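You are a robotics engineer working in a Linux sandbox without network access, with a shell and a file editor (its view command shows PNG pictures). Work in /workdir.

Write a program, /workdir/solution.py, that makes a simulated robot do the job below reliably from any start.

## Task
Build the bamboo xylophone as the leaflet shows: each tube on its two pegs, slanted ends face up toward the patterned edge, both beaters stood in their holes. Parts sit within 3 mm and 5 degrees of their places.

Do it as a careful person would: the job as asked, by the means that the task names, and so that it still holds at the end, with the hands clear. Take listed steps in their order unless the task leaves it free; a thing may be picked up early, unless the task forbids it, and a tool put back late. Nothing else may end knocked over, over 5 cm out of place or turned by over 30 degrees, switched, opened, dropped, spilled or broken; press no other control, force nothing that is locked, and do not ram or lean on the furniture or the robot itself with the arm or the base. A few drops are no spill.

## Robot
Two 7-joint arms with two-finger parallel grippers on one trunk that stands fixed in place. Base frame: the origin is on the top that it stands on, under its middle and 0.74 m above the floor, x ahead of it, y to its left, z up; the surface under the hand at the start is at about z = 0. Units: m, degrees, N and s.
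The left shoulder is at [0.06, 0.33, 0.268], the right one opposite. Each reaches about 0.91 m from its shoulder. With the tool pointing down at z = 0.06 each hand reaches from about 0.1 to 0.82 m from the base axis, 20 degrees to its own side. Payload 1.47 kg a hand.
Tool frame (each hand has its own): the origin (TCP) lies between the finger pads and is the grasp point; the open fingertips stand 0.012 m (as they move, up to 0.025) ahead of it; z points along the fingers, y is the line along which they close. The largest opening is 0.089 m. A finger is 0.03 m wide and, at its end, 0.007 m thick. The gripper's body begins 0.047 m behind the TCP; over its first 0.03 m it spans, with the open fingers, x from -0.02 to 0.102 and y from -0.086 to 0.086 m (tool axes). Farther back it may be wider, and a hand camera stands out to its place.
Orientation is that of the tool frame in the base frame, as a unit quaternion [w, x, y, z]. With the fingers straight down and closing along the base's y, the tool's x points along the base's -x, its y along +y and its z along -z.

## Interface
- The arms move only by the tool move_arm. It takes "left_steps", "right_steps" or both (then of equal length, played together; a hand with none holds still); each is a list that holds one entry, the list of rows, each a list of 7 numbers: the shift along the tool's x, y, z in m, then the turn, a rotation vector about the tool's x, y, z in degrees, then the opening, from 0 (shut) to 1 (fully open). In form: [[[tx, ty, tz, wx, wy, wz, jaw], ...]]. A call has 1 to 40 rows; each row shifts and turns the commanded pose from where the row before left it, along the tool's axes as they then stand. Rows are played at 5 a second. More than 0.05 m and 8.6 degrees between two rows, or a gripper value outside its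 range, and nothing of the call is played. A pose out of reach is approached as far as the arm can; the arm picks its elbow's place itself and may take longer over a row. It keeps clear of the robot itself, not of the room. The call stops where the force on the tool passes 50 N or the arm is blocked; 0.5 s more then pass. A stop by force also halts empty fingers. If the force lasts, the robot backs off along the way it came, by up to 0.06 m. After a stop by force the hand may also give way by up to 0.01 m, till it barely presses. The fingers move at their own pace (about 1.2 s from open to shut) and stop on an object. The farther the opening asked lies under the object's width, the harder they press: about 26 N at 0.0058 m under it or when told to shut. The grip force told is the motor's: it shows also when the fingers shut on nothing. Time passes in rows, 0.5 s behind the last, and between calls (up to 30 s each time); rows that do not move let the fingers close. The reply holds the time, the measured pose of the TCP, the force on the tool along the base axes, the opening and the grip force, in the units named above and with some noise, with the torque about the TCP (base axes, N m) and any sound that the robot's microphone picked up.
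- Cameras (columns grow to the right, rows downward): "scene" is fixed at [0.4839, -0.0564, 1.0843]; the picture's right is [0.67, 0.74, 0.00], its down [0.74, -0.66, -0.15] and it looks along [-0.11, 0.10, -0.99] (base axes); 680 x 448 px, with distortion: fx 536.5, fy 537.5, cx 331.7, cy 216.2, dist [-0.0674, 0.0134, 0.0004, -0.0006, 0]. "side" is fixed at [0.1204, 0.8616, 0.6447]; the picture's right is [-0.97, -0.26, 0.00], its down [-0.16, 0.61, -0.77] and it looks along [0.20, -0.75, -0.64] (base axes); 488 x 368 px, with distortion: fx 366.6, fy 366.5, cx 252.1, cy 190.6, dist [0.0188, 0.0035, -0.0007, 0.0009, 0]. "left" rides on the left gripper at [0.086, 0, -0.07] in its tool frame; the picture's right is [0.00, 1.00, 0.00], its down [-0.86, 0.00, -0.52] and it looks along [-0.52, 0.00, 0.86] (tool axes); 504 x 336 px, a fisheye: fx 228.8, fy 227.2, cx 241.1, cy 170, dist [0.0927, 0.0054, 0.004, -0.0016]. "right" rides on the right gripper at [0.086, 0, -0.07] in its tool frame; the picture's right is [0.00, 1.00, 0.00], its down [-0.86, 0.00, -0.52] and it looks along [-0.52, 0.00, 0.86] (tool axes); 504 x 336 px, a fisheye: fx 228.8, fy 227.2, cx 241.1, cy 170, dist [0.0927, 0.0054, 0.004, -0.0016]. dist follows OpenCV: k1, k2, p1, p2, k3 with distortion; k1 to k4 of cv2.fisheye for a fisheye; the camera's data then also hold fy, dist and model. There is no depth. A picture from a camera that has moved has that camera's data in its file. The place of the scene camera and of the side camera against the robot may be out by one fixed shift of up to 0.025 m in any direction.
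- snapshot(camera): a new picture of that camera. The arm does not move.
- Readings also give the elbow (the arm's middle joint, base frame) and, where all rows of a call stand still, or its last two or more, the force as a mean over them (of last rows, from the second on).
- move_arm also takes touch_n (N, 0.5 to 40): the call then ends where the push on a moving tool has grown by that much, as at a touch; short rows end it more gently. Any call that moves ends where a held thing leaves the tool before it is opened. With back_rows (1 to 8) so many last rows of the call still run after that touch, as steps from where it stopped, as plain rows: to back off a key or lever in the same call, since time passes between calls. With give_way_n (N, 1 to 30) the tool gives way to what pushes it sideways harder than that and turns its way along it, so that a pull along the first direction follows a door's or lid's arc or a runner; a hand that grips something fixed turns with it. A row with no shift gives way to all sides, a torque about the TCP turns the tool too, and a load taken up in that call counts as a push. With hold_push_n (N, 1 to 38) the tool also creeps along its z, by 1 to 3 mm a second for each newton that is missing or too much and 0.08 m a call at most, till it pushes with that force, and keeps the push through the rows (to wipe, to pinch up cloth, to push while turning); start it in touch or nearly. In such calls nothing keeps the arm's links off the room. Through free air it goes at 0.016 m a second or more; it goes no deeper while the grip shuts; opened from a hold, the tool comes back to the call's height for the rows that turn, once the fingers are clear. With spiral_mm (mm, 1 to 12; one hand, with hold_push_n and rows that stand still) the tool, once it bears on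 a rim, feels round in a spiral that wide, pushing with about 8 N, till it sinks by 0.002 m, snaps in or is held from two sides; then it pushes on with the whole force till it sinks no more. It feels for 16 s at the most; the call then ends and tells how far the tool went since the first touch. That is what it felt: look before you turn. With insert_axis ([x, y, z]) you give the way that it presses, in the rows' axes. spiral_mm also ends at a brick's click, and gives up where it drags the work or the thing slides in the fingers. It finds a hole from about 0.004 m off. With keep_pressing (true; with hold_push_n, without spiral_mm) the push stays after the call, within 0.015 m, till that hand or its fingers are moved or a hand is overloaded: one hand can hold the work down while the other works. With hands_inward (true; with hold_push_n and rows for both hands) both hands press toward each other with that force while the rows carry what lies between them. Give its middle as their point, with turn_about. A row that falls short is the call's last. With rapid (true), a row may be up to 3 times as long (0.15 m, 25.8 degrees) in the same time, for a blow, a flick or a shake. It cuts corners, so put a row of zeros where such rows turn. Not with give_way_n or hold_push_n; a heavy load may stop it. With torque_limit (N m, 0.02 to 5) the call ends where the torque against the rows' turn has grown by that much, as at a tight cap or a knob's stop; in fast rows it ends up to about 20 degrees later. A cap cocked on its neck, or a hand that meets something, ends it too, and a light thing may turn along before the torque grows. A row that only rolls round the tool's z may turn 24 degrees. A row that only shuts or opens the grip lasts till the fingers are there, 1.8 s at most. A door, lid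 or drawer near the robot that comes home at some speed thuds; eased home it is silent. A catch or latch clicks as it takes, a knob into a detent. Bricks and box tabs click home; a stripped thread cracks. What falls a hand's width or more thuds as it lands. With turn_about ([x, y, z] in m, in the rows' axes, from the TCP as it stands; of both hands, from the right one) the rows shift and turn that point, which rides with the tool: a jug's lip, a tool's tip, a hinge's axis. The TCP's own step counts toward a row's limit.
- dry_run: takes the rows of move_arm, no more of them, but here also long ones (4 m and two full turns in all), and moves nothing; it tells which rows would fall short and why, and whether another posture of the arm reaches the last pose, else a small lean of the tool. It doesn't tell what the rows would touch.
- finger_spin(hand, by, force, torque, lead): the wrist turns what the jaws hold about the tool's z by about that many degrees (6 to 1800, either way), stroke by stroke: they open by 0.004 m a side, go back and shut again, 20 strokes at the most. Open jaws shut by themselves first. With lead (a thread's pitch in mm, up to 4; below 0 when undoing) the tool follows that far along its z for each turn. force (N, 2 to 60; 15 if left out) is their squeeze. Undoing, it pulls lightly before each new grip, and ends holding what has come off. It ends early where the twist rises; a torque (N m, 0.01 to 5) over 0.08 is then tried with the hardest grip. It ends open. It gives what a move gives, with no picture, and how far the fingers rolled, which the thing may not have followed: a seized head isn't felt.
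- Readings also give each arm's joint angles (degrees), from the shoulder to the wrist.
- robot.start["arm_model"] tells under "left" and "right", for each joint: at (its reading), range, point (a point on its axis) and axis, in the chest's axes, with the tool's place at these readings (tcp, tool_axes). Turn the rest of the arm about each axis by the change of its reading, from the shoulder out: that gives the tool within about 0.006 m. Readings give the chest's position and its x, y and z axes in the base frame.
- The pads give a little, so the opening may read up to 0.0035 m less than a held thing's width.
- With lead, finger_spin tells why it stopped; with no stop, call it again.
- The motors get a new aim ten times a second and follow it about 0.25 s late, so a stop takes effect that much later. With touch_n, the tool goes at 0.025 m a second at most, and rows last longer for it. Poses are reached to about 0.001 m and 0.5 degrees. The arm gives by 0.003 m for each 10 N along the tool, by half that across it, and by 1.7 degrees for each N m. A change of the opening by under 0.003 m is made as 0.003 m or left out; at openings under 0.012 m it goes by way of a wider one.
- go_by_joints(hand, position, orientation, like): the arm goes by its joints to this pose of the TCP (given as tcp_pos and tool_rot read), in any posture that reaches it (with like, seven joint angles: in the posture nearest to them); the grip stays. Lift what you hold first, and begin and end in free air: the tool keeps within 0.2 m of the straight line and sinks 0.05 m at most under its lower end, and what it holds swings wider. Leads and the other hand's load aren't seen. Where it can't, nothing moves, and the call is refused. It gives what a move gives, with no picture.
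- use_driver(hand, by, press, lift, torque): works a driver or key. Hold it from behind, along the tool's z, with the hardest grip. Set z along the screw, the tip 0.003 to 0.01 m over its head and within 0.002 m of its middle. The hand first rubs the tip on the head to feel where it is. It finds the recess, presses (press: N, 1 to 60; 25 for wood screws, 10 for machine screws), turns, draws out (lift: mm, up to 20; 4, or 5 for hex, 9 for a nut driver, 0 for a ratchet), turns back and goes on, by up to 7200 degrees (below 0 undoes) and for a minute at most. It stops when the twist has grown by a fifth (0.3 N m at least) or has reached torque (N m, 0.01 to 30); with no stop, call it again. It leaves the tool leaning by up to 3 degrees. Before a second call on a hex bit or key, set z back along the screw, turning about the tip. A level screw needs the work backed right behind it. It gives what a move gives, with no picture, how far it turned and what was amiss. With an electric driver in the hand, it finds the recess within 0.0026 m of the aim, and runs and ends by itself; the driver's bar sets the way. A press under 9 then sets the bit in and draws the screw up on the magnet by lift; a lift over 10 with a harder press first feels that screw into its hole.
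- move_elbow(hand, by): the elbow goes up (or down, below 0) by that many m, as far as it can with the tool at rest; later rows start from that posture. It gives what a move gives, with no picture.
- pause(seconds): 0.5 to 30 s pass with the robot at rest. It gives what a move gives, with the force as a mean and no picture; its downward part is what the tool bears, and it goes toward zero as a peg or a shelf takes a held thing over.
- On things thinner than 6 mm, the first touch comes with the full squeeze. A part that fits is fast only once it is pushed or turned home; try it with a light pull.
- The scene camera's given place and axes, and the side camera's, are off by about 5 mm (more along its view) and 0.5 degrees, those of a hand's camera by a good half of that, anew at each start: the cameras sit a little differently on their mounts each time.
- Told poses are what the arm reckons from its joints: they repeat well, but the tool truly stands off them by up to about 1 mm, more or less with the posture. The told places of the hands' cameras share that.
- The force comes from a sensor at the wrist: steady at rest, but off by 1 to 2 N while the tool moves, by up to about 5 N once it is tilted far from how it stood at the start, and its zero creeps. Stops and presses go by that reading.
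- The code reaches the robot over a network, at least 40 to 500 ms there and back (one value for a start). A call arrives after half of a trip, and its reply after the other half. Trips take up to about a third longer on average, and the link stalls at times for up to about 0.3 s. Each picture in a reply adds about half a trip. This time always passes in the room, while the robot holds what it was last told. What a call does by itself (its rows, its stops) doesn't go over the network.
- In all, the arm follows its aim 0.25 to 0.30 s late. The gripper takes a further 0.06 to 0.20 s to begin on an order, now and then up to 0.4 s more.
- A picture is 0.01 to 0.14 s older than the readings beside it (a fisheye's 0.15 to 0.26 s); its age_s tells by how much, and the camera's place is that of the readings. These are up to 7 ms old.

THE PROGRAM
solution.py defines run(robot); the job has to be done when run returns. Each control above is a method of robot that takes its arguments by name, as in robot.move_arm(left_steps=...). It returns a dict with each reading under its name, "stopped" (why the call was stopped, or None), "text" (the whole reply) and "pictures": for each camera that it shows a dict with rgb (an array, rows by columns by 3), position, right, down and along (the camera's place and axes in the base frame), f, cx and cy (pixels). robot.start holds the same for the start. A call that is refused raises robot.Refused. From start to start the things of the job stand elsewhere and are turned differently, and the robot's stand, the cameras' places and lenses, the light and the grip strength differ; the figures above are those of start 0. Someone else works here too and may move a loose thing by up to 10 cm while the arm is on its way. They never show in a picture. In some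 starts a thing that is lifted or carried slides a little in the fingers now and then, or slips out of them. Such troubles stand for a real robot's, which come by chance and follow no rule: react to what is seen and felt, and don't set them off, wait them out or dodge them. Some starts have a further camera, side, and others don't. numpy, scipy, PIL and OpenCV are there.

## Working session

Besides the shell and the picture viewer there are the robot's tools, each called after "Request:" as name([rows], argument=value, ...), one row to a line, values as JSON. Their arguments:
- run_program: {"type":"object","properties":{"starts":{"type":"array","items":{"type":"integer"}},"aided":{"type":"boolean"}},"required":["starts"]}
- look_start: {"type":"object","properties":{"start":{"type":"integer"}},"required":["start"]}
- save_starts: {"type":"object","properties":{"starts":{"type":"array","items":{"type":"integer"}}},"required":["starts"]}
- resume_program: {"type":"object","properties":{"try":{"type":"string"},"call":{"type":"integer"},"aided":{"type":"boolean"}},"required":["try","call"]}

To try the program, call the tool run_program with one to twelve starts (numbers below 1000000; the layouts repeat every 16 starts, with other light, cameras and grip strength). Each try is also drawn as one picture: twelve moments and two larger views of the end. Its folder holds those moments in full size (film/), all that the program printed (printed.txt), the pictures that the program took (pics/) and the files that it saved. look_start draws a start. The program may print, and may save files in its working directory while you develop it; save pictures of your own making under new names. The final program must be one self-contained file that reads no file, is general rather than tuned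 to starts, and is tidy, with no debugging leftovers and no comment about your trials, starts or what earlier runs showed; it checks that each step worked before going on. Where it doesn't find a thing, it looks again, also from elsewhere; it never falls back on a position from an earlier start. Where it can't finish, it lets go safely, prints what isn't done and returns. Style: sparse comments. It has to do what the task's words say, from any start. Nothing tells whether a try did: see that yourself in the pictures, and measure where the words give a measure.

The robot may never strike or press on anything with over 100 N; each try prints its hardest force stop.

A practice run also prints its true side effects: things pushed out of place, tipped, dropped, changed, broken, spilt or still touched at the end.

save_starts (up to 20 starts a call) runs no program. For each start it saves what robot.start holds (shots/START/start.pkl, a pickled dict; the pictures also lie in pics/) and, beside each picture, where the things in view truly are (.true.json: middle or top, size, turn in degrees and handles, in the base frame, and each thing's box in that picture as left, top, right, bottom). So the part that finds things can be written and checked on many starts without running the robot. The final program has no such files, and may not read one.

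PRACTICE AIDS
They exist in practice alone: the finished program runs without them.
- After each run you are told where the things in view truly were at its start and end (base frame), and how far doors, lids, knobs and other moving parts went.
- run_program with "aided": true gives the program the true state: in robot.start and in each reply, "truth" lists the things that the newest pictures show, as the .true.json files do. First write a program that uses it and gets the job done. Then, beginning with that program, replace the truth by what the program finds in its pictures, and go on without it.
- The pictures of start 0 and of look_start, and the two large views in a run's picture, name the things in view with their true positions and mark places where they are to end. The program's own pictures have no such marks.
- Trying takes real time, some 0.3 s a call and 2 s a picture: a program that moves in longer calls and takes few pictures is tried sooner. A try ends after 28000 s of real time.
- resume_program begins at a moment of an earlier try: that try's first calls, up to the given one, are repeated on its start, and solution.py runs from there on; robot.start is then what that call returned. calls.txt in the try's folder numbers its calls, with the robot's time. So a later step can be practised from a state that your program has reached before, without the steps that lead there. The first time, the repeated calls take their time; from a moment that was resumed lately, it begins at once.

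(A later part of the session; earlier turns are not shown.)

```bash
cd /workdir && cat p3_motion.py
```

```text
# ---------------------------------------------------------------- moving

UPPER_ARM, FOREARM, HAND = np.array([[0.0525, 0, 0.293], [-0.0775, 0, 0.3426], [-0.076, 0, 0.2468]])
JOINT_LOW = np.array([-175, -116, -175, 35, -175, -95, -175])
JOINT_HIGH = np.array([175, 118, 175, 181, 175, 178, 175])
WIDEST = 0.089
TRAVEL_HEIGHT = 0.37
BODY_BOXES = np.array([[[-0.035, -0.055, -0.16], [0.035, 0.055, -0.047]], [[-0.057, -0.02, -0.125], [-0.03, 0.02, -0.082]],
                       [[0.076, -0.018, -0.1], [0.114, 0.018, -0.063]], [[0.035, -0.016, -0.128], [0.085, 0.016, -0.08]]])


class Setback(Exception):
    """A step did not go as planned."""


def about_z(angle):
    c, s, o = np.cos(angle), np.sin(angle), 0 * angle
    return np.stack([c, -s, o, s, c, o, o, o, o + 1], -1).reshape(np.shape(angle) + (3, 3))


def about_y(angle):
    c, s, o = np.cos(angle), np.sin(angle), 0 * angle
    return np.stack([c, o, s, o, o + 1, o, -s, o, c], -1).reshape(np.shape(angle) + (3, 3))


def line_of_poses(a, b, step, angle):
    vector = rotvec(inv(a) @ b)
    count = int(max(norm(b[:3, 3] - a[:3, 3]) / step, norm(vector) / angle)) + 1
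    return [shift(t * (b - a)[:3, 3]) @ a @ turn(t * vector) for t in np.arange(1, count + 1) / count]


class Room:
    """Everything to keep clear of, as balls (rows of x, y, z and radius)."""

    def __init__(self, balls):
        self.balls, self.tree, self.wide = balls, cKDTree(balls[:, :3]), balls[balls[:, 3] > 0.03]

    def clearance(self, tool, opening, load=None):
        """The least gap to the hand and to the balls that it holds (given in the tool frame)."""
        boxes = np.vstack([finger_boxes(opening), BODY_BOXES])
        balls = self.balls[self.tree.query_ball_point(apply(tool, [0.02, 0, -0.07]), 0.24)]
        local = ((balls[:, :3] - tool[:3, 3]) @ tool[:3, :3])[:, None]
        gaps = norm(np.maximum(np.maximum(boxes[:, 0] - local, local - boxes[:, 1]), 0), axis=-1) - balls[:, 3:]
        lowest = tool[2, 3] + (boxes * tool[2, :3]).min(1).sum(1).min()
        least = min(gaps.min(initial=0.1), lowest)
        if load is not None:
            load = np.c_[apply(tool, load[:, :3]), load[:, 3]]
            least = min(least, self.gaps(load).min(), (load[:, 2] - load[:, 3]).min())
        return least

    def gaps(self, balls):
        distance, near = self.tree.query(balls[:, :3], 6)
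        wide = norm(balls[:, None, :3] - self.wide[:, :3], axis=-1) - self.wide[:, 3]
        return np.c_[distance - self.balls[near, 3], wide].min(1) - balls[:, 3]

    def spares(self, tool, elbow, wrist):
        """Whether the arm's links keep off the room (the robot keeps off itself)."""
        balls = self.balls[(self.balls[:, 2] > 0.05) & (self.balls[:, 3] < 0.03)]
        flange, top = apply(tool, [[0, 0, -0.17], [0, 0, -0.26]])
        for a, b, radius in ((flange, top, 0.047), (top, wrist, 0.055), (wrist, elbow, 0.07)):
            along = np.clip(dot(balls[:, :3] - a, b - a) / dot(b - a, b - a), 0, 1)[:, None]
            if (norm(a + along * (b - a) - balls[:, :3], axis=1) < radius + balls[:, 3]).any() or b[2] < radius + 0.01:
                return False
        return True


class Arm:
    def __init__(self, robot, name):
        self.robot, self.name = robot, name
        self.side = 1 if name == 'left' else -1
        self.shoulder = np.array([0.06, 0.33 * self.side, 0.268])
        self.signs = np.array([-self.side, 1] * 3 + [-self.side])
        self.read(robot.start)
        self.aim, self.jaw, self.parked = self.pose, WIDEST, False
        picture = robot.start['pictures'][name]
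        self.mount = inv(self.pose) @ frame(picture['position'], picture['right'], np.array(picture['along']))

    def read(self, reply):
        w, x, y, z = reply[self.name + '_tool_rot']
        self.pose = shift(reply[self.name + '_tcp_pos'])
        self.pose[:3, :3] = Rotation.from_quat([x, y, z, w]).as_matrix()
        self.joints = np.array(reply[self.name + '_joint angles'])
        self.opening = reply[self.name + '_gripper_width']
        self.force = np.array(reply[self.name + '_wrist_force'])
        self.reply = reply  #D
        return reply.get('stopped')

    def chain(self, joints):
        """The tool's pose, and each joint's axis and place."""
        angles = np.radians(joints) * self.signs
        turns = about_z(angles), about_y(angles)
        rotation, point, axes, points = np.eye(3), self.shoulder, [], []
        for k, link in enumerate((0 * Z, 0 * Z, UPPER_ARM, FOREARM, 0 * Z, HAND, 0 * Z)):
            axes.append(rotation[:, 2 - k % 2] * self.signs[k])
            points.append(point)
            rotation = rotation @ turns[k % 2][k]
            point = point + rotation @ link
        pose = shift(point)
        pose[:3, :3] = rotation * (-1, -1, 1)
        return pose, np.array(axes), np.array(points)

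    def postures(self, pose):
        """Joint angles that reach a pose, the most natural first."""
        q7 = np.radians(np.tile(np.arange(-174, 175, 1.0), 2))
        hand = pose[:3, :3] @ about_z(-q7 - np.pi)
        wrist = pose[:3, 3] - hand @ HAND - self.shoulder
        upper, fore = norm(UPPER_ARM), norm(FOREARM)
        with np.errstate(invalid='ignore'):
            q4 = np.arccos((dot(wrist, wrist) - upper ** 2 - fore ** 2) / (2 * upper * fore))
            q4 += np.arctan2(UPPER_ARM[0], UPPER_ARM[2]) - np.arctan2(FOREARM[0], FOREARM[2])
            a, b = about_y(-q4) @ UPPER_ARM + FOREARM, np.einsum('nji,nj->ni', hand, wrist)
            q5 = np.arcsin(-b[:, 1] / a[:, 0])
        q5[len(q5) // 2:] = np.pi - q5[len(q5) // 2:]
        q6 = np.arctan2(a[:, 0] * np.cos(q5), a[:, 2]) - np.arctan2(b[:, 0], b[:, 2])
        r = hand @ about_y(-q6) @ about_z(-q5) @ about_y(-q4)
        q = np.c_[np.arctan2(r[:, 1, 2], r[:, 0, 2]), np.arccos(np.clip(r[:, 2, 2], -1, 1)),
                  np.arctan2(r[:, 2, 1], -r[:, 2, 0]), q4, q5, q6, q7]
        q = wrap(np.degrees(np.vstack([q, q * (1, -1, 1, 1, 1, 1, 1) + np.pi * np.array([1, 0, 1, 0, 0, 0, 0])])) * self.signs)
        q = q[(np.minimum(q - JOINT_LOW, JOINT_HIGH - q) > 2).all(1) & (abs(q[:, [2, 4]]) < 90).all(1)]
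        return q[np.argsort(self.strain(q))]

    @staticmethod
    def strain(joints):
        margin = np.minimum(joints - JOINT_LOW, JOINT_HIGH - joints)
        return (np.maximum(20 - margin, 0) ** 2).sum(-1) / 100 + (joints[..., 2] / 60) ** 2 + (joints[..., 4] / 60) ** 2

    def follow(self, joints, poses, room):
        """The joint angles after the tool has passed through these poses, or None if the arm can't do that."""
        last = self.chain(joints)[0]
        for waypoint in poses:
            for pose in line_of_poses(last, waypoint, 0.04, 12):
                for attempt in range(6):
                    tool, axes, points = self.chain(joints)
                    error = np.r_[(pose - tool)[:3, 3], np.radians(rotvec(pose @ inv(tool)))]
                    if norm(error) < 0.003:
                        break
                    joints = joints + np.degrees(np.linalg.pinv(np.c_[np.cross(axes, tool[:3, 3] - points), axes].T) @ error)
                if attempt == 5 or (np.minimum(joints - JOINT_LOW, JOINT_HIGH - joints) < 2).any():
                    return None
                if not room.spares(tool, points[3], points[4]):
                    return None
            last = waypoint
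        return joints

    def rows(self, poses, step, angle):
        rows, last = [], self.aim
        for waypoint in poses:
            for pose in line_of_poses(last, waypoint, step, angle):
                change = inv(last) @ pose
                rows.append([float(v) for v in (*change[:3, 3], *rotvec(change), self.jaw / WIDEST)])
                last = pose
        return rows

    def can_follow(self, poses):
        try:
            text = self.robot.dry_run(**{self.name + '_steps': [self.rows(poses, 1, 90)]})['text']
        except self.robot.Refused as refusal:
            text = str(refusal)
        if 'every row is in reach' not in text: print('   dry run:', text[:400])  #D
        return 'every row is in reach' in text

    def play(self, rows, **options):
        self.parked = False
        return self.read(self.robot.move_arm(**{self.name + '_steps': [rows]}, **options))

    def move(self, poses, step=0.035, **options):
        """Goes through the poses in straight lines; returns why it stopped short, if it did."""
        rows, stopped = self.rows(poses, step, 7), None
        for first in range(0, len(rows), 40):
            stopped = stopped or self.play(rows[first:first + 40], **options)
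        distance, angle = gap(self.pose, poses[-1])
        MOVES.append((self.name, self.aim, poses[-1], self.pose, stopped, options))  #D
        if distance > 0.002 or angle > 1: print('   off', show(inv(poses[-1]) @ self.pose), stopped and stopped[:200])  #D
        if not stopped and (distance > 0.012 or angle > 5):
            stopped = 'it fell short'
        self.aim = self.pose if stopped or distance > 0.002 or angle > 1.2 else poses[-1]
        return stopped

    def go(self, poses, **options):
        stopped = self.move(poses, **options)
        if stopped:
            raise Setback(f'the {self.name} arm stopped: {stopped}')

    def jump(self, pose, joints=None):
        """Goes by the joints, which is safe only at the travel height."""
        joints = next(iter(self.postures(pose)), None) if joints is None else joints
        if joints is None:
            return False
        x, y, z, w = Rotation.from_matrix(pose[:3, :3]).as_quat().tolist()
        try:
            reply = self.robot.go_by_joints(hand=self.name, position=pose[:3, 3].tolist(), orientation=[w, x, y, z], like=joints.tolist())
        except self.robot.Refused as refusal:
            print('   refused', show(pose), joints, refusal)  #D
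            return False
        stopped = self.read(reply)
        self.aim, self.parked = self.pose, False
        self.aim = pose if not stopped and gap(pose, self.pose)[0] < 0.003 else self.pose  #D
        return not stopped

    def grip(self, opening):
        if opening != self.jaw:
            self.jaw = opening
            self.play(self.rows([self.aim], 1, 1))

    def look(self):
        self.read(self.robot.pause(seconds=0.5))
        picture = self.robot.snapshot(camera=self.name)['pictures'][self.name]
        record(self, picture)  #D
        return View(picture, self.pose, self.opening, self.mount)


def find_routes(arm, joints, room, start, end, opening, load=None):
    """Yields ways from one tool pose to another, low and short ones first, each with the joint angles at its end."""
    least = np.clip(min(room.clearance(pose, opening, load) for pose in (start, end)) - 0.001, -0.002, 0.001)
    a, b = start[:3, 3], end[:3, 3]
    levels = np.unique(np.r_[a[2], b[2], np.arange(min(a[2], b[2]) + 0.025, 0.42, 0.025)])
    swing = wrap(heading(end) - heading(start))
    aside = unit(np.cross(b - a, Z))
    high_ways = []
    for detour, yaw in product((0, 0.07, -0.07, 0.15, -0.15), (swing, swing - 360 * np.sign(swing))):
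        count = int(max((norm(b - a) + 2 * abs(detour)) / 0.025, abs(yaw) / 10)) + 1
        lean = rotvec(inv(turn(Z * yaw) @ start) @ end)
        track = [shift((a + t * (b - a) + np.sin(np.pi * t) * detour * aside) * (1, 1, 0)) @ turn(Z * yaw * t) @ shift(-a) @ start @ turn(t * lean)
                 for t in np.linspace(0, 1, count + 1)]
        if arm.follow(joints, [shift((a[2] + k / count * (b - a)[2]) * Z) @ pose for k, pose in enumerate(track)], NO_ROOM) is None:
            continue
        margins = np.minimum(least + 0.006 * np.minimum(np.arange(count + 1), np.arange(count, -1, -1)), 0.014)
        free = np.array([[room.clearance(shift(z * Z) @ pose, opening, load) for z in levels] for pose in track]) >= margins[:, None]
        poses = [shift(levels[level] * Z) @ track[k] for k, level in lowest_way(free, levels, *np.searchsorted(levels, (a[2], b[2])))]
        last = arm.follow(joints, poses, room) if poses else None
        if last is not None:
            top = max(pose[2, 3] for pose in poses)
            if top < max(a[2], b[2]) + 0.12:
                yield poses, last
            else:
                high_ways.append((top, poses, last))
    for _, poses, last in sorted(high_ways, key=lambda way: way[0]):
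        yield poses, last


def lowest_way(free, levels, first, last):
    """The lowest way through a table of free places (along the track by height), as pairs of indices."""
    ways = {first: (0, [])}
    for k, column in enumerate(free):
        runs = np.cumsum(~column)
        reached = {}
        for level in np.flatnonzero(column):
            options = [(cost + 3 * abs(levels[level] - levels[old]) + levels[level], way + [(k, old)] + [(k, level)] * int(old != level))
                       for old, (cost, way) in ways.items() if column[old] and runs[old] == runs[level]]
            if options:
                reached[level] = min(options)
        ways = reached
    return ways[last][1] if last in ways else []


NO_ROOM = Room(np.zeros((0, 4)))
```

```bash
cd /workdir && cat p4_job.py
```

```text
# ---------------------------------------------------------------- the job

TABLE = np.array([[-0.05, -0.9], [0.75, 0.9]])
ON_TABLE = (4, 4, 0.7, 0.15, 0.15, 2)
ROBOT_BALLS = np.vstack([np.c_[grid([0.06], [-0.33, 0.33], np.arange(0, 0.2, 0.02)), [0.065, *[0.053] * 9] * 2],
                         np.c_[grid([0.06], [-0.33, 0.33], [0.22, 0.26, 0.3]), [0.08] * 6],
                         np.c_[grid([0], [0], np.arange(0, 0.3, 0.03)), [0.055] * 10]])


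def flat(pose):
    return shift(pose[:3, 3] * (1, 1, 0)) @ turn(Z * heading(pose))


def nearest(poses, pose):
    return min(poses, key=lambda other: np.dot(gap(other, pose), (1, 1e-3)))


def lean(tool):
    """How far the line along which the fingers close is off level."""
    return np.degrees(np.arcsin(tool[2, 1]))


def backed_off(tool, distance):
    """The tool moved upward within the plane of its fingers."""
    return shift(distance * unit(Z - tool[2, 1] * tool[:3, 1])) @ tool


class Grasp:
    """A tool pose in a part's frame, the width between the fingers there, and how awkward it is."""

    def __init__(self, tips, width, awkward, seats=True):
        self.pose, self.width, self.awkward, self.seats = tips @ shift(-fingertip(width) * Z), width, awkward, seats
        self.opening, self.release = width + 0.012, width + 0.005


def fingertips(depth, yaw, pitch):
    """Fingertips that reach this far under the origin with their lower corner."""
    return downward((0.015 * np.sin(np.radians(abs(pitch))) - depth) * Z, yaw, pitch)


class Part:
    def __init__(self, name, shape):
        self.name, self.shape = name, shape
        self.pose = self.base = None

    def balls(self, pose=None):
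        return np.c_[apply(self.pose if pose is None else pose, self.shape.balls[:, :3]), self.shape.balls[:, 3]]

    def stance(self):
        """The frame that the grasps refer to."""
        return self.pose


class Trestle(Part):
    depth, lying, held = BOARD_TOP - TRESTLE_FOOT, (4, 4, 0.7, 1, 0.2, 3), (1.5, 0.7, 1.5, 1.5, 1.5, 1)

    def grasps(self):
        for yaw, pitch in product((0, 180), (0, 15, -15, 30, -30)):
            yield Grasp(shift(RAIL * Z) @ fingertips(0.01, yaw, pitch), 0.0116, abs(pitch) / 10)


class Tube(Part):
    depth, lying, held = PEG_TIP[0] - CUSHION[0], (4, 4, 0.5, 10, 0.3, 3), (1.5, 0.7, 1, 6, 1.5, 0.7)

    def stance(self):
        return frame(self.pose[:3, 3], self.pose[:3, 0], Z - self.pose[2, 0] * self.pose[:3, 0])

    def grasps(self):
        for yaw, pitch, roll, along in product((0, 180), (0, 15, -15, 30, -30), (0, 8, -8, 16, -16), (0, 0.03, -0.03)):
            tips = shift(along * X) @ turn(X * roll) @ fingertips(min(0.006, 0.008 - 0.00035 * abs(roll)), yaw, pitch)
            seats = not along and abs(lean(inv(self.pose) @ self.stance() @ tips)) < 7
            yield Grasp(tips, 2 * TUBE_RADIUS, abs(pitch) / 10 + abs(roll) / 8 + abs(along) * 50, seats)


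class Beater(Part):
    depth, lying, held = BOARD_TOP - BEATER_FOOT, (4, 4, 0.5, 0.3, 0.3, 0.01), (1, 0.7, 1, 2.5, 2.5, 0.01)

    def grasps(self):
        for yaw, pitch in product(range(0, 360, 45), (0, 15, -15, 30, -30)):
            yield Grasp(shift(BEATER_HEAD * Z) @ fingertips(0.009, yaw, pitch), 0.016, abs(pitch) / 10)


class Job:
    def __init__(self, robot):
        self.arms = [Arm(robot, 'right'), Arm(robot, 'left')]
        self.board, self.stand = Part('board', board_shape()), Part('stand', stand_shape())
        self.trestles = [Trestle(f'trestle {k + 1}', trestle_shape()) for k in range(2)]
        self.tubes = [Tube(f'{NAMES[k]} tube', tube_shape(k)) for k in range(8)]
        self.beaters = [Beater(f'beater {k + 1}', beater_shape()) for k in range(2)]
        self.parts = self.trestles + self.tubes + self.beaters
        self.fixed = ROBOT_BALLS
        self.holding = None

    def room(self, without=None):
        things = [self.board, self.stand] + self.parts
        return Room(np.vstack([self.fixed] + [p.balls() for p in things if p.pose is not None and p is not without]))

    def rods(self, without, whole=False):
        others = [p for p in self.parts if p.pose is not None and p is not without and not (whole and p.base is without)]
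        return np.vstack([NO_RODS] + [placed_rods(p.shape, p.pose) for p in others])

    # ---- getting about

    def rise(self, arm):
        if arm.pose[2, 3] > TRAVEL_HEIGHT - 0.005:
            return
        room = self.room()
        for entry in self.entries(arm, arm.aim):
            way = self.way_down(entry, arm.aim, room, arm.jaw, strict=False)
            if way and arm.follow(arm.joints, way[::-1], room) is not None and arm.can_follow(way[::-1]):
                return arm.go(way[::-1])
        print('   no planned way up')  #D
        arm.move([shift((TRAVEL_HEIGHT - arm.aim[2, 3]) * Z) @ arm.aim])

    def take_turn(self, arm):
        """Parks the other arm and lifts this one to the travel height."""
        for other in self.arms:
            self.rise(other)
            if other is not arm and not other.parked:
                other.parked = other.jump(downward((0.19, 0.81 * other.side, 0.45), 180 + 75 * other.side))

    @staticmethod
    def entries(arm, pose):
        """Poses at the travel height from which to go down to this one."""
        out = (pose[:3, 3] - arm.shoulder) * (1, 1, 0)
        for inward, sideways in ((0, 0), (0.06, 0), (0.03, 0.07), (0.03, -0.07), (0.14, 0), (-0.06, 0)):
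            place = (np.clip(norm(out), 0.22, 0.56) - inward) * unit(out) + sideways * np.cross(Z, unit(out))
            yield shift(place - out + (TRAVEL_HEIGHT - pose[2, 3]) * Z) @ pose

    @staticmethod
    def way_down(entry, pose, room, opening, strict=True):
        least = min(0.008, room.clearance(pose, opening) - 0.001)
        for above in (0.06, 0.15, 0) if least > 0.002 or not strict else ():
            way = [entry, backed_off(pose, min(above, entry[2, 3] - pose[2, 3])), pose]
            poses = line_of_poses(*way[:2], 0.02, 10) + line_of_poses(*way[1:], 0.02, 10)
            if all(room.clearance(p, opening) >= least for p in poses):
                return way

    def ways_to(self, arm, pose, opening):
        """Yields ways down to a pose, with the joint angles at their top and at their end."""
        room = self.room()
        for entry in self.entries(arm, pose):
            way = self.way_down(entry, pose, room, opening)
            for joints in arm.postures(entry)[:16:15] if way else []:
                last = arm.follow(joints, way, room)
                if last is not None:
                    yield way, joints, last

    def visit(self, arm, pose):
        """Takes the empty hand to a pose and returns the views from the travel height and from there."""
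        self.take_turn(arm)
        for way, joints, _ in self.ways_to(arm, pose, arm.jaw):
            if arm.jump(way[0], joints) and arm.can_follow(way):
                high = arm.look()
                arm.go(way)
                return [high, arm.look()]
        return []

    # ---- finding things

    def survey(self):
        views = {}
        for arm in self.arms:
            self.take_turn(arm)
            arm.grip(WIDEST)
            tool = downward(0 * Z, 90 * arm.side, -31)
            views[arm] = []
            for x, y in ((0.26, -0.1), (0.46, 0.12), (0.44, 0.42), (0.26, 0.66)):
                if arm.jump(shift(np.array([x, y * arm.side, 0.48]) - apply(tool, [0.086, 0, -0.07])) @ tool):
                    views[arm].append(arm.look())
        return views

    def find_board(self, views, area=TABLE):
        for _, pose in search(self.board.shape, views, area, keep=3):
            pose, found = max((fit(self.board.shape, pose @ turn(Z * yaw), views, (8, 8, 2, 0.3, 0.3, 4)) for yaw in (0, 180)), key=lambda f: f[1][1])
            print('   board', show(pose), found)  #D
            if found[1] > 0.3:
                self.board.pose = flat(pose)
                return True
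        return False

    def find_stand(self, views):
        members = [(p, shift([x, y, 0])) for pair, x in ((self.trestles, 0.0135), (self.beaters, -0.1115)) for p, y in zip(pair, (0.024, -0.024))]
        for score, pose in search(combined(self.stand.shape, [(p.shape, place) for p, place in members]), views, TABLE)[:1]:
            if score > 0.35:
                self.stand.pose = flat(fit(self.stand.shape, pose, views, (6, 6, 0.5, 0.2, 0.2, 4))[0])
                for part, place in members:
                    part.pose, part.base = self.stand.pose @ place, self.stand
                for part, _ in members:
                    part.pose, found = fit(part.shape, part.pose, views, part.lying, self.rods(part), (4, 3, 2, 2))
                    print('  ', part.name, show(part.pose), found)  #D

    def find_tube(self, tube, views, area=TABLE):
        for score, pose in search(tube.shape, views, area, keep=3)[:1]:
            if score > 0.6:
                tube.pose, found = max((fit(tube.shape, pose @ turn(Z * yaw), views, tube.lying) for yaw in (0, 180)), key=lambda f: f[1][2])
                print('  ', tube.name, round(score, 2), show(tube.pose), found)  #D

    def calibrate(self, arm, views):
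        """Looks at the board from opposite sides, high and low, to learn how the camera sits."""
        arm.grip(WIDEST)
        room, middle = self.room(), self.board.pose[:3, 3]
        out = (middle - arm.shoulder) * (1, 1, 0)
        middle = middle - unit(out) * (norm(out) - np.clip(norm(out), 0.27, 0.55))
        options = []
        for height, yaw in product((0.15, 0.19, 0.23), range(0, 180, 30)):
            pair = [downward(middle + height * Z, yaw + side) for side in (0, 180)]
            options.append((height - min(min(room.clearance(p, WIDEST) for p in pair), 0.05) * 2, pair))
        for _, pair in sorted(options, key=lambda option: option[0]):
            if all(next(self.ways_to(arm, pose, WIDEST), None) for pose in pair):
                break
        visits = [self.visit(arm, pose) for pose in pair]
        before = arm.mount  #D
        arm.mount, pose, found = calibrate(self.board.shape, self.board.pose, arm.mount, [[v] for v in views] + list(zip(*visits)))
        print('   mount', arm.name, show(inv(before) @ arm.mount), show(pose), found)  #D
        self.board.pose = flat(pose)
        for view in sum(visits, views):
            view.remount(arm.mount)
        return sum(visits, [])

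    def get_to_know(self):
        views = self.survey()
        every = [view for arm in self.arms for view in views[arm]]
        shape = leaflet_shape()
        leaflets = find_leaflets(shape, every)
        self.fixed = np.vstack([ROBOT_BALLS] + [Part('leaflet', shape).balls(pose) for pose in leaflets])
        if not self.find_board(every):
            raise Setback('the board was not found')
        self.find_stand(every)
        for arm in self.arms[::-1]:
            every += self.calibrate(arm, views[arm])
        self.find_stand(every)
        for tube in self.tubes:
            self.find_tube(tube, every)

    def members(self, base):
        return [(p.shape, inv(base.pose) @ p.pose) for p in self.parts if p.base is base]

    def recheck(self, part, views, spreads, least, start=None, whole=False):
        """Refits a part where it is thought to be; what stands on it moves along."""
        start = part.pose if start is None else start
        members = self.members(part) if whole else []
        pose, found = fit(part.shape, start, views, spreads, self.rods(part, whole), (6, 4, 2, 2), members)
        print('   recheck', part.name, show(inv(start @ shift(part.shape.centre)) @ pose @ shift(part.shape.centre)), found)  #D
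        if found[0] < least:
            return False
        self.put(part, pose)
        return True

    def check_board(self, view):
        if not self.recheck(self.board, [view], ON_TABLE, 0.4, flat(self.board.pose), whole=True):
            raise Setback('the board is not where it was')
        self.recheck(self.board, [view], (0.7, 0.7, 0.3, 0.1, 0.1, 0.3), 0.4)
        for trestle in self.trestles:
            if trestle.base is self.board:
                self.recheck(trestle, [view], (0.6, 0.8, 0.3, 1, 0.1, 0.4), 0.3, nearest(self.seats(trestle), trestle.pose))

    def put(self, part, pose):
        for other in self.parts:
            if other.base is part:
                other.pose = pose @ inv(part.pose) @ other.pose
        part.pose = pose

    # ---- planning

    def seats(self, part):
        """The poses in which a part sits in its place."""
        if part in self.tubes:
            k = self.tubes.index(part)
            back, front = sorted((apply(t.pose, [PEG_X[k], 0, CUSHION[k]]) for t in self.trestles), key=lambda p: -dot(p, self.board.pose[:3, 1]))
            up = self.board.pose[:3, 2]
            return [frame((back + front) / 2 + TUBE_RADIUS * up, front - back, up)]
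        if part in self.trestles:
            ends = [np.c_[holes, (0, 0)] for holes in LEG_HOLES]
            seats = [frame(pair.mean(0), pair[1] - pair[0], Z) for pair in ends]
        else:
            seats = [shift([x, y, 0]) @ turn(Z * yaw) for x, y in BEATER_HOLES for yaw in range(0, 360, 45)]
        taken = [p.pose[:3, 3] for p in self.parts if p.base is self.board and p is not part and type(p) is type(part)]
        seats = [self.board.pose @ seat for seat in seats]
        return [seat for seat in seats if all(norm(seat[:3, 3] - other) > 0.02 for other in taken)]

    def free_spots(self, tube):
        """Roomy places on the table from which a tube can be taken straight to its seat."""
        room, seat, options = self.room(tube), self.seats(tube)[0], []
        above = downward(0.02 * Z, 0)
        arms = [arm for arm in self.arms if len(arm.postures(seat @ above))] or self.arms
        for x, y, yaw in grid(np.arange(0.14, 0.5, 0.03), np.arange(-0.6, 0.61, 0.03), np.arange(0, 180, 45)):
            spot = shift([x, y, TUBE_RADIUS]) @ turn(Z * yaw)
            if any(0.24 < norm((spot[:3, 3] - arm.shoulder)[:2]) < 0.62 for arm in arms):
                space = min(room.gaps(tube.balls(spot)).min(), 0.04)
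                if space > 0.014 and all(norm((spot[:3, 3] - arm.shoulder)[:2]) > 0.17 for arm in self.arms):
                    options.append((gap(spot, tube.pose)[0] + gap(spot, seat)[0] / 2 - 12 * space, spot))
        spots = []
        for _, spot in sorted(options, key=lambda option: option[0]):
            if len(spots) < 10 and all(gap(spot, other)[0] > 0.05 for other in spots) and room.clearance(shift(0.03 * Z) @ spot @ above, 0.03) > 0.012:
                spots.append(spot)
        return spots + [spot @ turn(Z * 180) for spot in spots]

    def plans(self, part, seating):
        """Yields an arm, a grasp, the way down to it with its first posture, and a place that can be reached with it."""
        room, picks, options = self.room(part), [], []
        grasps = [grasp for grasp in part.grasps() if grasp.seats or not seating]
        places = self.seats(part) if seating else self.free_spots(part)
        for arm, grasp in product(self.arms, grasps):
            tool = part.stance() @ grasp.pose
            space = room.clearance(backed_off(tool, 0.003), grasp.opening), room.clearance(backed_off(tool, 0.05), grasp.opening)
            for joints in arm.postures(tool)[:1] if min(space) > 0.001 else []:
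                cramped = max(0.02 - space[1], 0) * 150
                picks.append((grasp.awkward + cramped + arm.strain(joints) + 0.3 * arm.parked, arm, grasp, joints))
        for arm in self.arms:
            for cost, _, grasp, first in sorted((pick for pick in picks if pick[1] is arm), key=lambda pick: pick[0])[:16]:
                hold = inv(part.pose) @ part.stance() @ grasp.pose
                for k, place in enumerate(places):
                    for last in arm.postures(place @ hold)[:1] if room.clearance(place @ hold, grasp.release) > -0.001 else []:
                        options.append((cost + arm.strain(last) + abs(last[6] - first[6]) / 200 + (not seating) * k % 10 / 10, arm, grasp, hold, place))
        print('   options', len(picks), len(options))  #D
        tried = []
        for cost, arm, grasp, hold, place in sorted(options, key=lambda option: option[0]):
            tool, over = part.pose @ hold, shift((part.depth + 0.015) * Z) @ place @ hold
            lifted = backed_off(tool, 0.035)
            if tried.count((arm, grasp)) < 3:
                tried.append((arm, grasp))
                for way, top, joints in islice(self.ways_to(arm, backed_off(tool, 0.05), grasp.opening), 1):
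                    joints = arm.follow(joints, [tool, lifted], room)
                    route = joints is not None and next(find_routes(arm, joints, room, lifted, over, grasp.width, part.balls(inv(hold))), None)
                    if route and arm.follow(route[1], [place @ hold], room) is not None:
                        print('   plan', seating, arm.name, show(grasp.pose), round(cost, 2), top, route[1], 'height %.2f' % max(p[2, 3] for p in route[0]))  #D
                        tried += [(arm, grasp)] * 3
                        yield arm, grasp, way, top, place

    # ---- handling

    def pick(self, part, arm, grasp, way, top):
        self.take_turn(arm)
        arm.grip(grasp.opening)
        if not arm.jump(way[0], top) or not arm.can_follow(way + [part.stance() @ grasp.pose]):
            return False
        arm.go(way)
        for height in (0.03, None):
            if not self.recheck(part, [arm.look()], part.lying, 0.4):
                raise Setback(f'the {part.name} is not where it was')
            target = part.stance() @ grasp.pose
            if height:
                arm.go([backed_off(target, height)])
        arm.go([backed_off(target, 0.02), target], step=0.005, touch_n=4)
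        print('   at pick', show(inv(target) @ arm.pose), arm.force)  #D
        self.holding = inv(arm.pose) @ part.pose
        self.holding[1, 3] -= (inv(arm.pose) @ target)[1, 3]
        arm.grip(0)
        print('   gripped', arm.opening, arm.force, show(inv(target) @ arm.pose))  #D
        if not -0.004 < arm.opening - grasp.width < 0.002:
            raise Setback(f'the {part.name} was missed')
        part.base = None
        arm.go([backed_off(arm.aim, 0.018)], step=0.004)
        arm.go([backed_off(arm.aim, 0.017)])
        return True

    def check_hold(self, part, arm, view):
        pose, found = fit(part.shape, arm.pose @ self.holding, [view], part.held, reaches=(9, 5, 3, 2, 2))
        c = shift(part.shape.centre); print('   held', show(inv(self.holding @ c) @ inv(arm.pose) @ pose @ c), found, arm.opening)  #D
        self.holding, part.pose = inv(arm.pose) @ pose, pose

    def carry(self, part, arm, grasp, place):
        over = shift((part.depth + 0.015) * Z) @ place @ inv(self.holding)
        if part in self.trestles:
            over = shift(0.015 * unit(self.board.pose[:3, 3] - place[:3, 3])) @ over
        for poses, _ in find_routes(arm, arm.joints, self.room(part), arm.aim, over, grasp.width, part.balls(self.holding)):
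            if arm.can_follow(poses[len(poses) % 2::2][-38:] + [place @ inv(self.holding)]):
                return arm.go(poses)
        raise Setback(f'there is no way to carry the {part.name}')

    def lay_down(self, part, arm, grasp, place):
        self.check_hold(part, arm, arm.look())
        target = place @ inv(self.holding)
        arm.go([backed_off(target, 0.01)], step=0.01)
        stopped = arm.move([backed_off(target, -0.002)], step=0.002, touch_n=3)
        print('   laid', show(inv(target) @ arm.pose), arm.force, stopped and stopped[:80])  #D
        part.pose, self.holding = arm.pose @ self.holding, None
        arm.grip(grasp.opening)
        arm.go([backed_off(arm.aim, 0.05)], step=0.01)
        self.recheck(part, [arm.look()], part.lying, 0.4, place)

    def insert(self, part, arm, grasp, place):
        for attempt in range(4):
            view = arm.look()
            self.check_hold(part, arm, view)
            self.check_board(view)
            place = nearest(self.seats(part), place)
            over = shift((part.depth + 0.005) * Z) @ place
            error = inv(over) @ part.pose
            print('   align', show(error))  #D
            ends = part.shape.feet
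            if attempt and norm((apply(error, ends) - ends)[:, :2], axis=1).max() < 0.0007:
                break
            arm.go([over @ inv(self.holding)], step=0.01)
        drop = part.pose[2, 3] - place[2, 3]
        start = arm.pose
        stopped = arm.move([shift(-(drop + 0.002) * Z) @ arm.aim], step=0.0015, touch_n=4)
        left = drop - (start - arm.pose)[2, 3]
        print('   down', round(left * 1000, 1), show(inv(start) @ arm.pose), arm.force, stopped and stopped[:80])  #D
        if left > 0.002:
            arm.look()  #D
            stopped = arm.play([[0] * 7] * 3, hold_push_n=10, spiral_mm=3)
            arm.aim = arm.pose
            left = drop - (start - arm.pose)[2, 3]
            print('   spiral', round(left * 1000, 1), show(inv(start) @ arm.pose), arm.force, stopped)  #D
        arm.grip(grasp.release)
        self.holding = None
        part.pose, part.base = place, self.board
        arm.go([backed_off(arm.aim, 0.05)], step=0.01)
        view = arm.look()
        self.check_board(view)
        self.recheck(part, [view], (1, 1, 1, 2, 1, 1), 0.3)

    def advance(self, part):
        """Takes a part to its seat or, if no arm can do that, a tube to a better place on the table."""
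        for seating in (True, False) if part in self.tubes else (True,):
            for arm, grasp, way, top, place in islice(self.plans(part, seating), 8):
                if self.pick(part, arm, grasp, way, top):
                    self.check_hold(part, arm, arm.look())
                    self.carry(part, arm, grasp, place)
                    return (self.insert if seating else self.lay_down)(part, arm, grasp, place)
        raise Setback(f'no arm can take the {part.name}')


def run(robot):
    job = Job(robot)
    job.get_to_know()
    for part in job.parts:
        for _ in range(3):
            if part.base is not job.board:
                print('==', part.name, job.arms[0].reply['t'], job.arms[1].reply['t'])  #D
                job.advance(part)
    job.take_turn(None)
```

```bash
cd /workdir && cat p5_dev.py mk.sh ed.py dv.py pv.py zm.py pt.py; ls runs; ls shots; nproc
```

```text
import pickle, traceback, time
np.set_printoptions(precision=2, suppress=True, linewidth=170)
LOG = []
MOVES = []
JOB = []
def show(pose):
    return np.r_[pose[:3, 3] * 1000, Rotation.from_matrix(pose[:3, :3]).as_euler('ZYX', degrees=True)]
def record(arm, picture):
    p = dict(picture); p.update(name=arm.name, pose={arm.name: (arm.pose[:3, 3], arm.pose[:3, :3])}, width={arm.name: arm.opening}, mount=arm.mount)
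    j = JOB[0]
    p['parts'] = {t.name: t.pose for t in j.parts + [j.board, j.stand]}; p['holding'] = j.holding; p['aim'] = arm.aim
    print('   [pic %d t=%.0f]' % (len(LOG), arm.reply['t']), end='')
    LOG.append(p)
_run, _init = run, Job.__init__
def _new(self, robot):
    JOB.append(self); _init(self, robot)
Job.__init__ = _new
def run(robot):
    import io, contextlib
    out = io.StringIO(); t0 = time.process_time()
    with contextlib.redirect_stdout(out):
        try:
            _run(robot)
        except Exception:
            traceback.print_exc(file=out)
    open('dev.txt', 'w').write(out.getvalue())
    pickle.dump(LOG, open('log.pkl', 'wb')); pickle.dump(MOVES, open('moves.pkl', 'wb'))
    lines = [l for l in out.getvalue().splitlines() if not l.startswith((' ', '=='))]
    print('\n'.join(lines[-8:])); print('cpu', round(time.process_time() - t0), 'pics', len(LOG))
#!/bin/bash
# mk.sh: dev build; mk.sh final: clean build
cd /workdir
if [ "$1" = final ]; then cat p1_geom.py p2_vision.py p3_motion.py p4_job.py | grep -v '#D$' > solution.py
else cat p1_geom.py p2_vision.py p3_motion.py p4_job.py p5_dev.py > solution.py; fi
python3 -c "import ast;ast.parse(open('solution.py').read())"
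def sub(f,a,b):
    f={'1':'p1_geom.py','2':'p2_vision.py','3':'p3_motion.py','4':'p4_job.py','5':'p5_dev.py'}.get(str(f),f)
    s=open(f).read(); assert s.count(a)==1,(f,a,s.count(a)); open(f,'w').write(s.replace(a,b))
def block(f,start,end,new):
    f={'1':'p1_geom.py','2':'p2_vision.py','3':'p3_motion.py','4':'p4_job.py','5':'p5_dev.py'}.get(str(f),f)
    s=open(f).read(); assert s.count(start)==1,(start,s.count(start)); a=s.index(start); b=s.index(end,a+1) if end else len(s)
    open(f,'w').write(s[:a]+new+s[b:])
import pickle, numpy as np, cv2
exec(open('p1_geom.py').read()); exec(open('p2_vision.py').read())
from geo import save, sheet, gam
np.set_printoptions(precision=2,suppress=True,linewidth=170)
def mkview(p,mount=np.eye(4)):
    h=p['name']; T=shift(p['pose'][h][0]); T[:3,:3]=p['pose'][h][1]
    if norm(mount[:3,3])<0.05: mount=inv(T)@frame(p['position'],p['right'],np.array(p['along']))@mount
    return View(p,T,p['width'][h],mount)
def show(pose): return np.r_[pose[:3,3]*1000,Rotation.from_matrix(pose[:3,:3]).as_euler('ZYX',degrees=True)]
def draw(v,items,s=3,others=NO_RODS,crop=True,mask=False):
    im=gam(np.clip(v.rgb*130,0,255).astype(np.uint8))
    if mask: im=(im*(0.6+0.4*v.mask[...,None])).astype(np.uint8)
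    im=cv2.resize(im,None,fx=s,fy=s,interpolation=cv2.INTER_CUBIC); U=[]
    for sh,pose in items:
        P,N,C,G=v.outline(sh,pose,others)
        if not len(P): continue
        off,px=v.edges(P,N,C,2)
        u,w=v.project(P); u=(u+.5)*s-.5; w=(w+.5)*s-.5; U.append(np.c_[u,w])
        for a,b,o in zip(u,w,off):
            cv2.circle(im,(int(round(a)),int(round(b))),1,(255,0,0) if np.isnan(o) else (0,255,0) if abs(o)<0.9 else (0,0,255),-1)
    if crop and U:
        U=np.vstack(U); a=np.maximum(U.min(0)-25,0).astype(int); b=(U.max(0)+25).astype(int); im=im[a[1]:b[1],a[0]:b[0]]
    return np.ascontiguousarray(im)
SH={'board':board_shape(),'stand':stand_shape()}
for k in range(2): SH[f'trestle {k+1}']=trestle_shape(); SH[f'beater {k+1}']=beater_shape()
for k in range(8): SH[f'{NAMES[k]} tube']=tube_shape(k)
def runlog(r):
    import glob
    return pickle.load(open(sorted(glob.glob(f'runs/{r}*/log.pkl'),key=len)[0],'rb'))
def lv(L,k): return mkview(L[k],L[k]['mount'])
# pv.py run scale cols pic[:names[:from]] ...
from dv import *
import sys
L=runlog(sys.argv[1]); s=float(sys.argv[2]); ims=[]
for a in sys.argv[4:]:
    a=a.split(':'); k=int(a[0]); v=lv(L,k); P=L[min(int(a[2]) if len(a)>2 else k+1,len(L)-1)]['parts']
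    names=[n for n in P if len(a)>1 and any(x and x in n for x in a[1].split(','))]
    im=draw(v,[(SH[n],P[n]) for n in names if P[n] is not None],s=s,crop=False); cv2.putText(im,str(k),(5,20),0,0.7,(0,255,255),2); ims.append(im)
sheet(ims,'o',cols=int(sys.argv[3]))
# zm.py run scale cols pic:x0,y0,x1,y1 ...   (raw zoom)
from dv import *
import sys
L=runlog(sys.argv[1]); s=float(sys.argv[2]); ims=[]
for a in sys.argv[4:]:
    k,b=a.split(':'); b=list(map(int,b.split(',')))
    im=gam(np.asarray(L[int(k)]['rgb'])[b[1]:b[3],b[0]:b[2]]); im=np.ascontiguousarray(cv2.resize(im,None,fx=s,fy=s,interpolation=cv2.INTER_CUBIC))
    cv2.putText(im,k,(5,20),0,0.7,(0,255,255),2); ims.append(im)
sheet(ims,'o',cols=int(sys.argv[3]))
# offline planning test with true poses
import sys,pickle,time,io,contextlib,json,glob
exec(open('solution.py').read())
from truth import things
class R: pass
def setup(s,rng=None):
    r=R(); r.start=pickle.load(open(f'shots/{s}/start.pkl','rb')); j=Job(r)
    T=things(s); P=lambda t,z=0,d=0: shift([*t['centre'][:2],z])@turn(Z*(t['yaw']+d))
    lf=[P(t) for t in T if 'leaflet' in t['name']]
    if len(lf)<2 and s in LEFT: lf.append(shift([0.553,LEFT[s],0])@turn(Z*-90))
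    j.fixed=np.vstack([ROBOT_BALLS]+[Part('l',leaflet_shape()).balls(p) for p in lf])
    j.board.pose=P([t for t in T if t['name']=='xylophone board'][0])
    for p,t in zip(j.trestles,[t for t in T if t['name']=='trestle']): p.pose=P(t); p.base=j.stand
    for p,t in zip(j.beaters,[t for t in T if t['name']=='beater']): p.pose=P(t); p.base=j.stand
    j.stand.pose=j.trestles[0].pose.copy(); j.stand.pose[:3,3]=(j.trestles[0].pose+j.trestles[1].pose)[:3,3]/2; j.stand.pose=j.stand.pose@shift(-0.0135*X)
    for p in j.tubes:
        t=[t for t in T if t['name'].startswith(p.name.split()[0])]
        if t: p.pose=P(t[0],0.009,-90)
    return j
LEFT={0:0.36,1:0.38,3:0.4,8:0.42,9:0.38,11:0.42,14:0.55,4:-0.55,10:-0.55}
LEFT={k:v for k,v in LEFT.items() if v>0}
if __name__=='__main__':
  for s in map(int,sys.argv[1:]):
    j=setup(s); line=f'{s}: '
    for p in j.parts:
        if p.pose is None: line+=' ?'; continue
        t0=time.time(); txt=''
        for _ in range(3):
            pl=None
            for seating in (True,False) if p in j.tubes else (True,):
                o=io.StringIO()
                with contextlib.redirect_stdout(o): pl=next(j.plans(p,seating),None)
                if pl: break
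            if not pl: txt+='FAIL'; p.pose=j.seats(p)[0]; p.base=j.board; break
            h=float(o.getvalue().split('height')[1])
            txt+=pl[0].name[0]+('' if seating else '*')+(f'({pl[1].awkward:.0f})' if pl[1].awkward else '')+(f'^{h}' if h>0.25 else '')
            for a in j.arms: a.parked=a is not pl[0]
            p.pose=pl[4]
            if seating: p.base=j.board; break
        dt=time.time()-t0
        line+=' '+p.name[:3]+':'+txt+(f'[{dt:.0f}s]' if dt>3 else '')
    print(line,flush=True)
002_start5
003_start5
004_start5
005_start0
005_start14
005_start4
005_start5
005_start6
005_start8
006_start5
007_start5
008_start1
008_start2
008_start5
0
1
10
11
12
13
14
15
2
3
4
5
6
7
8
9
2
```

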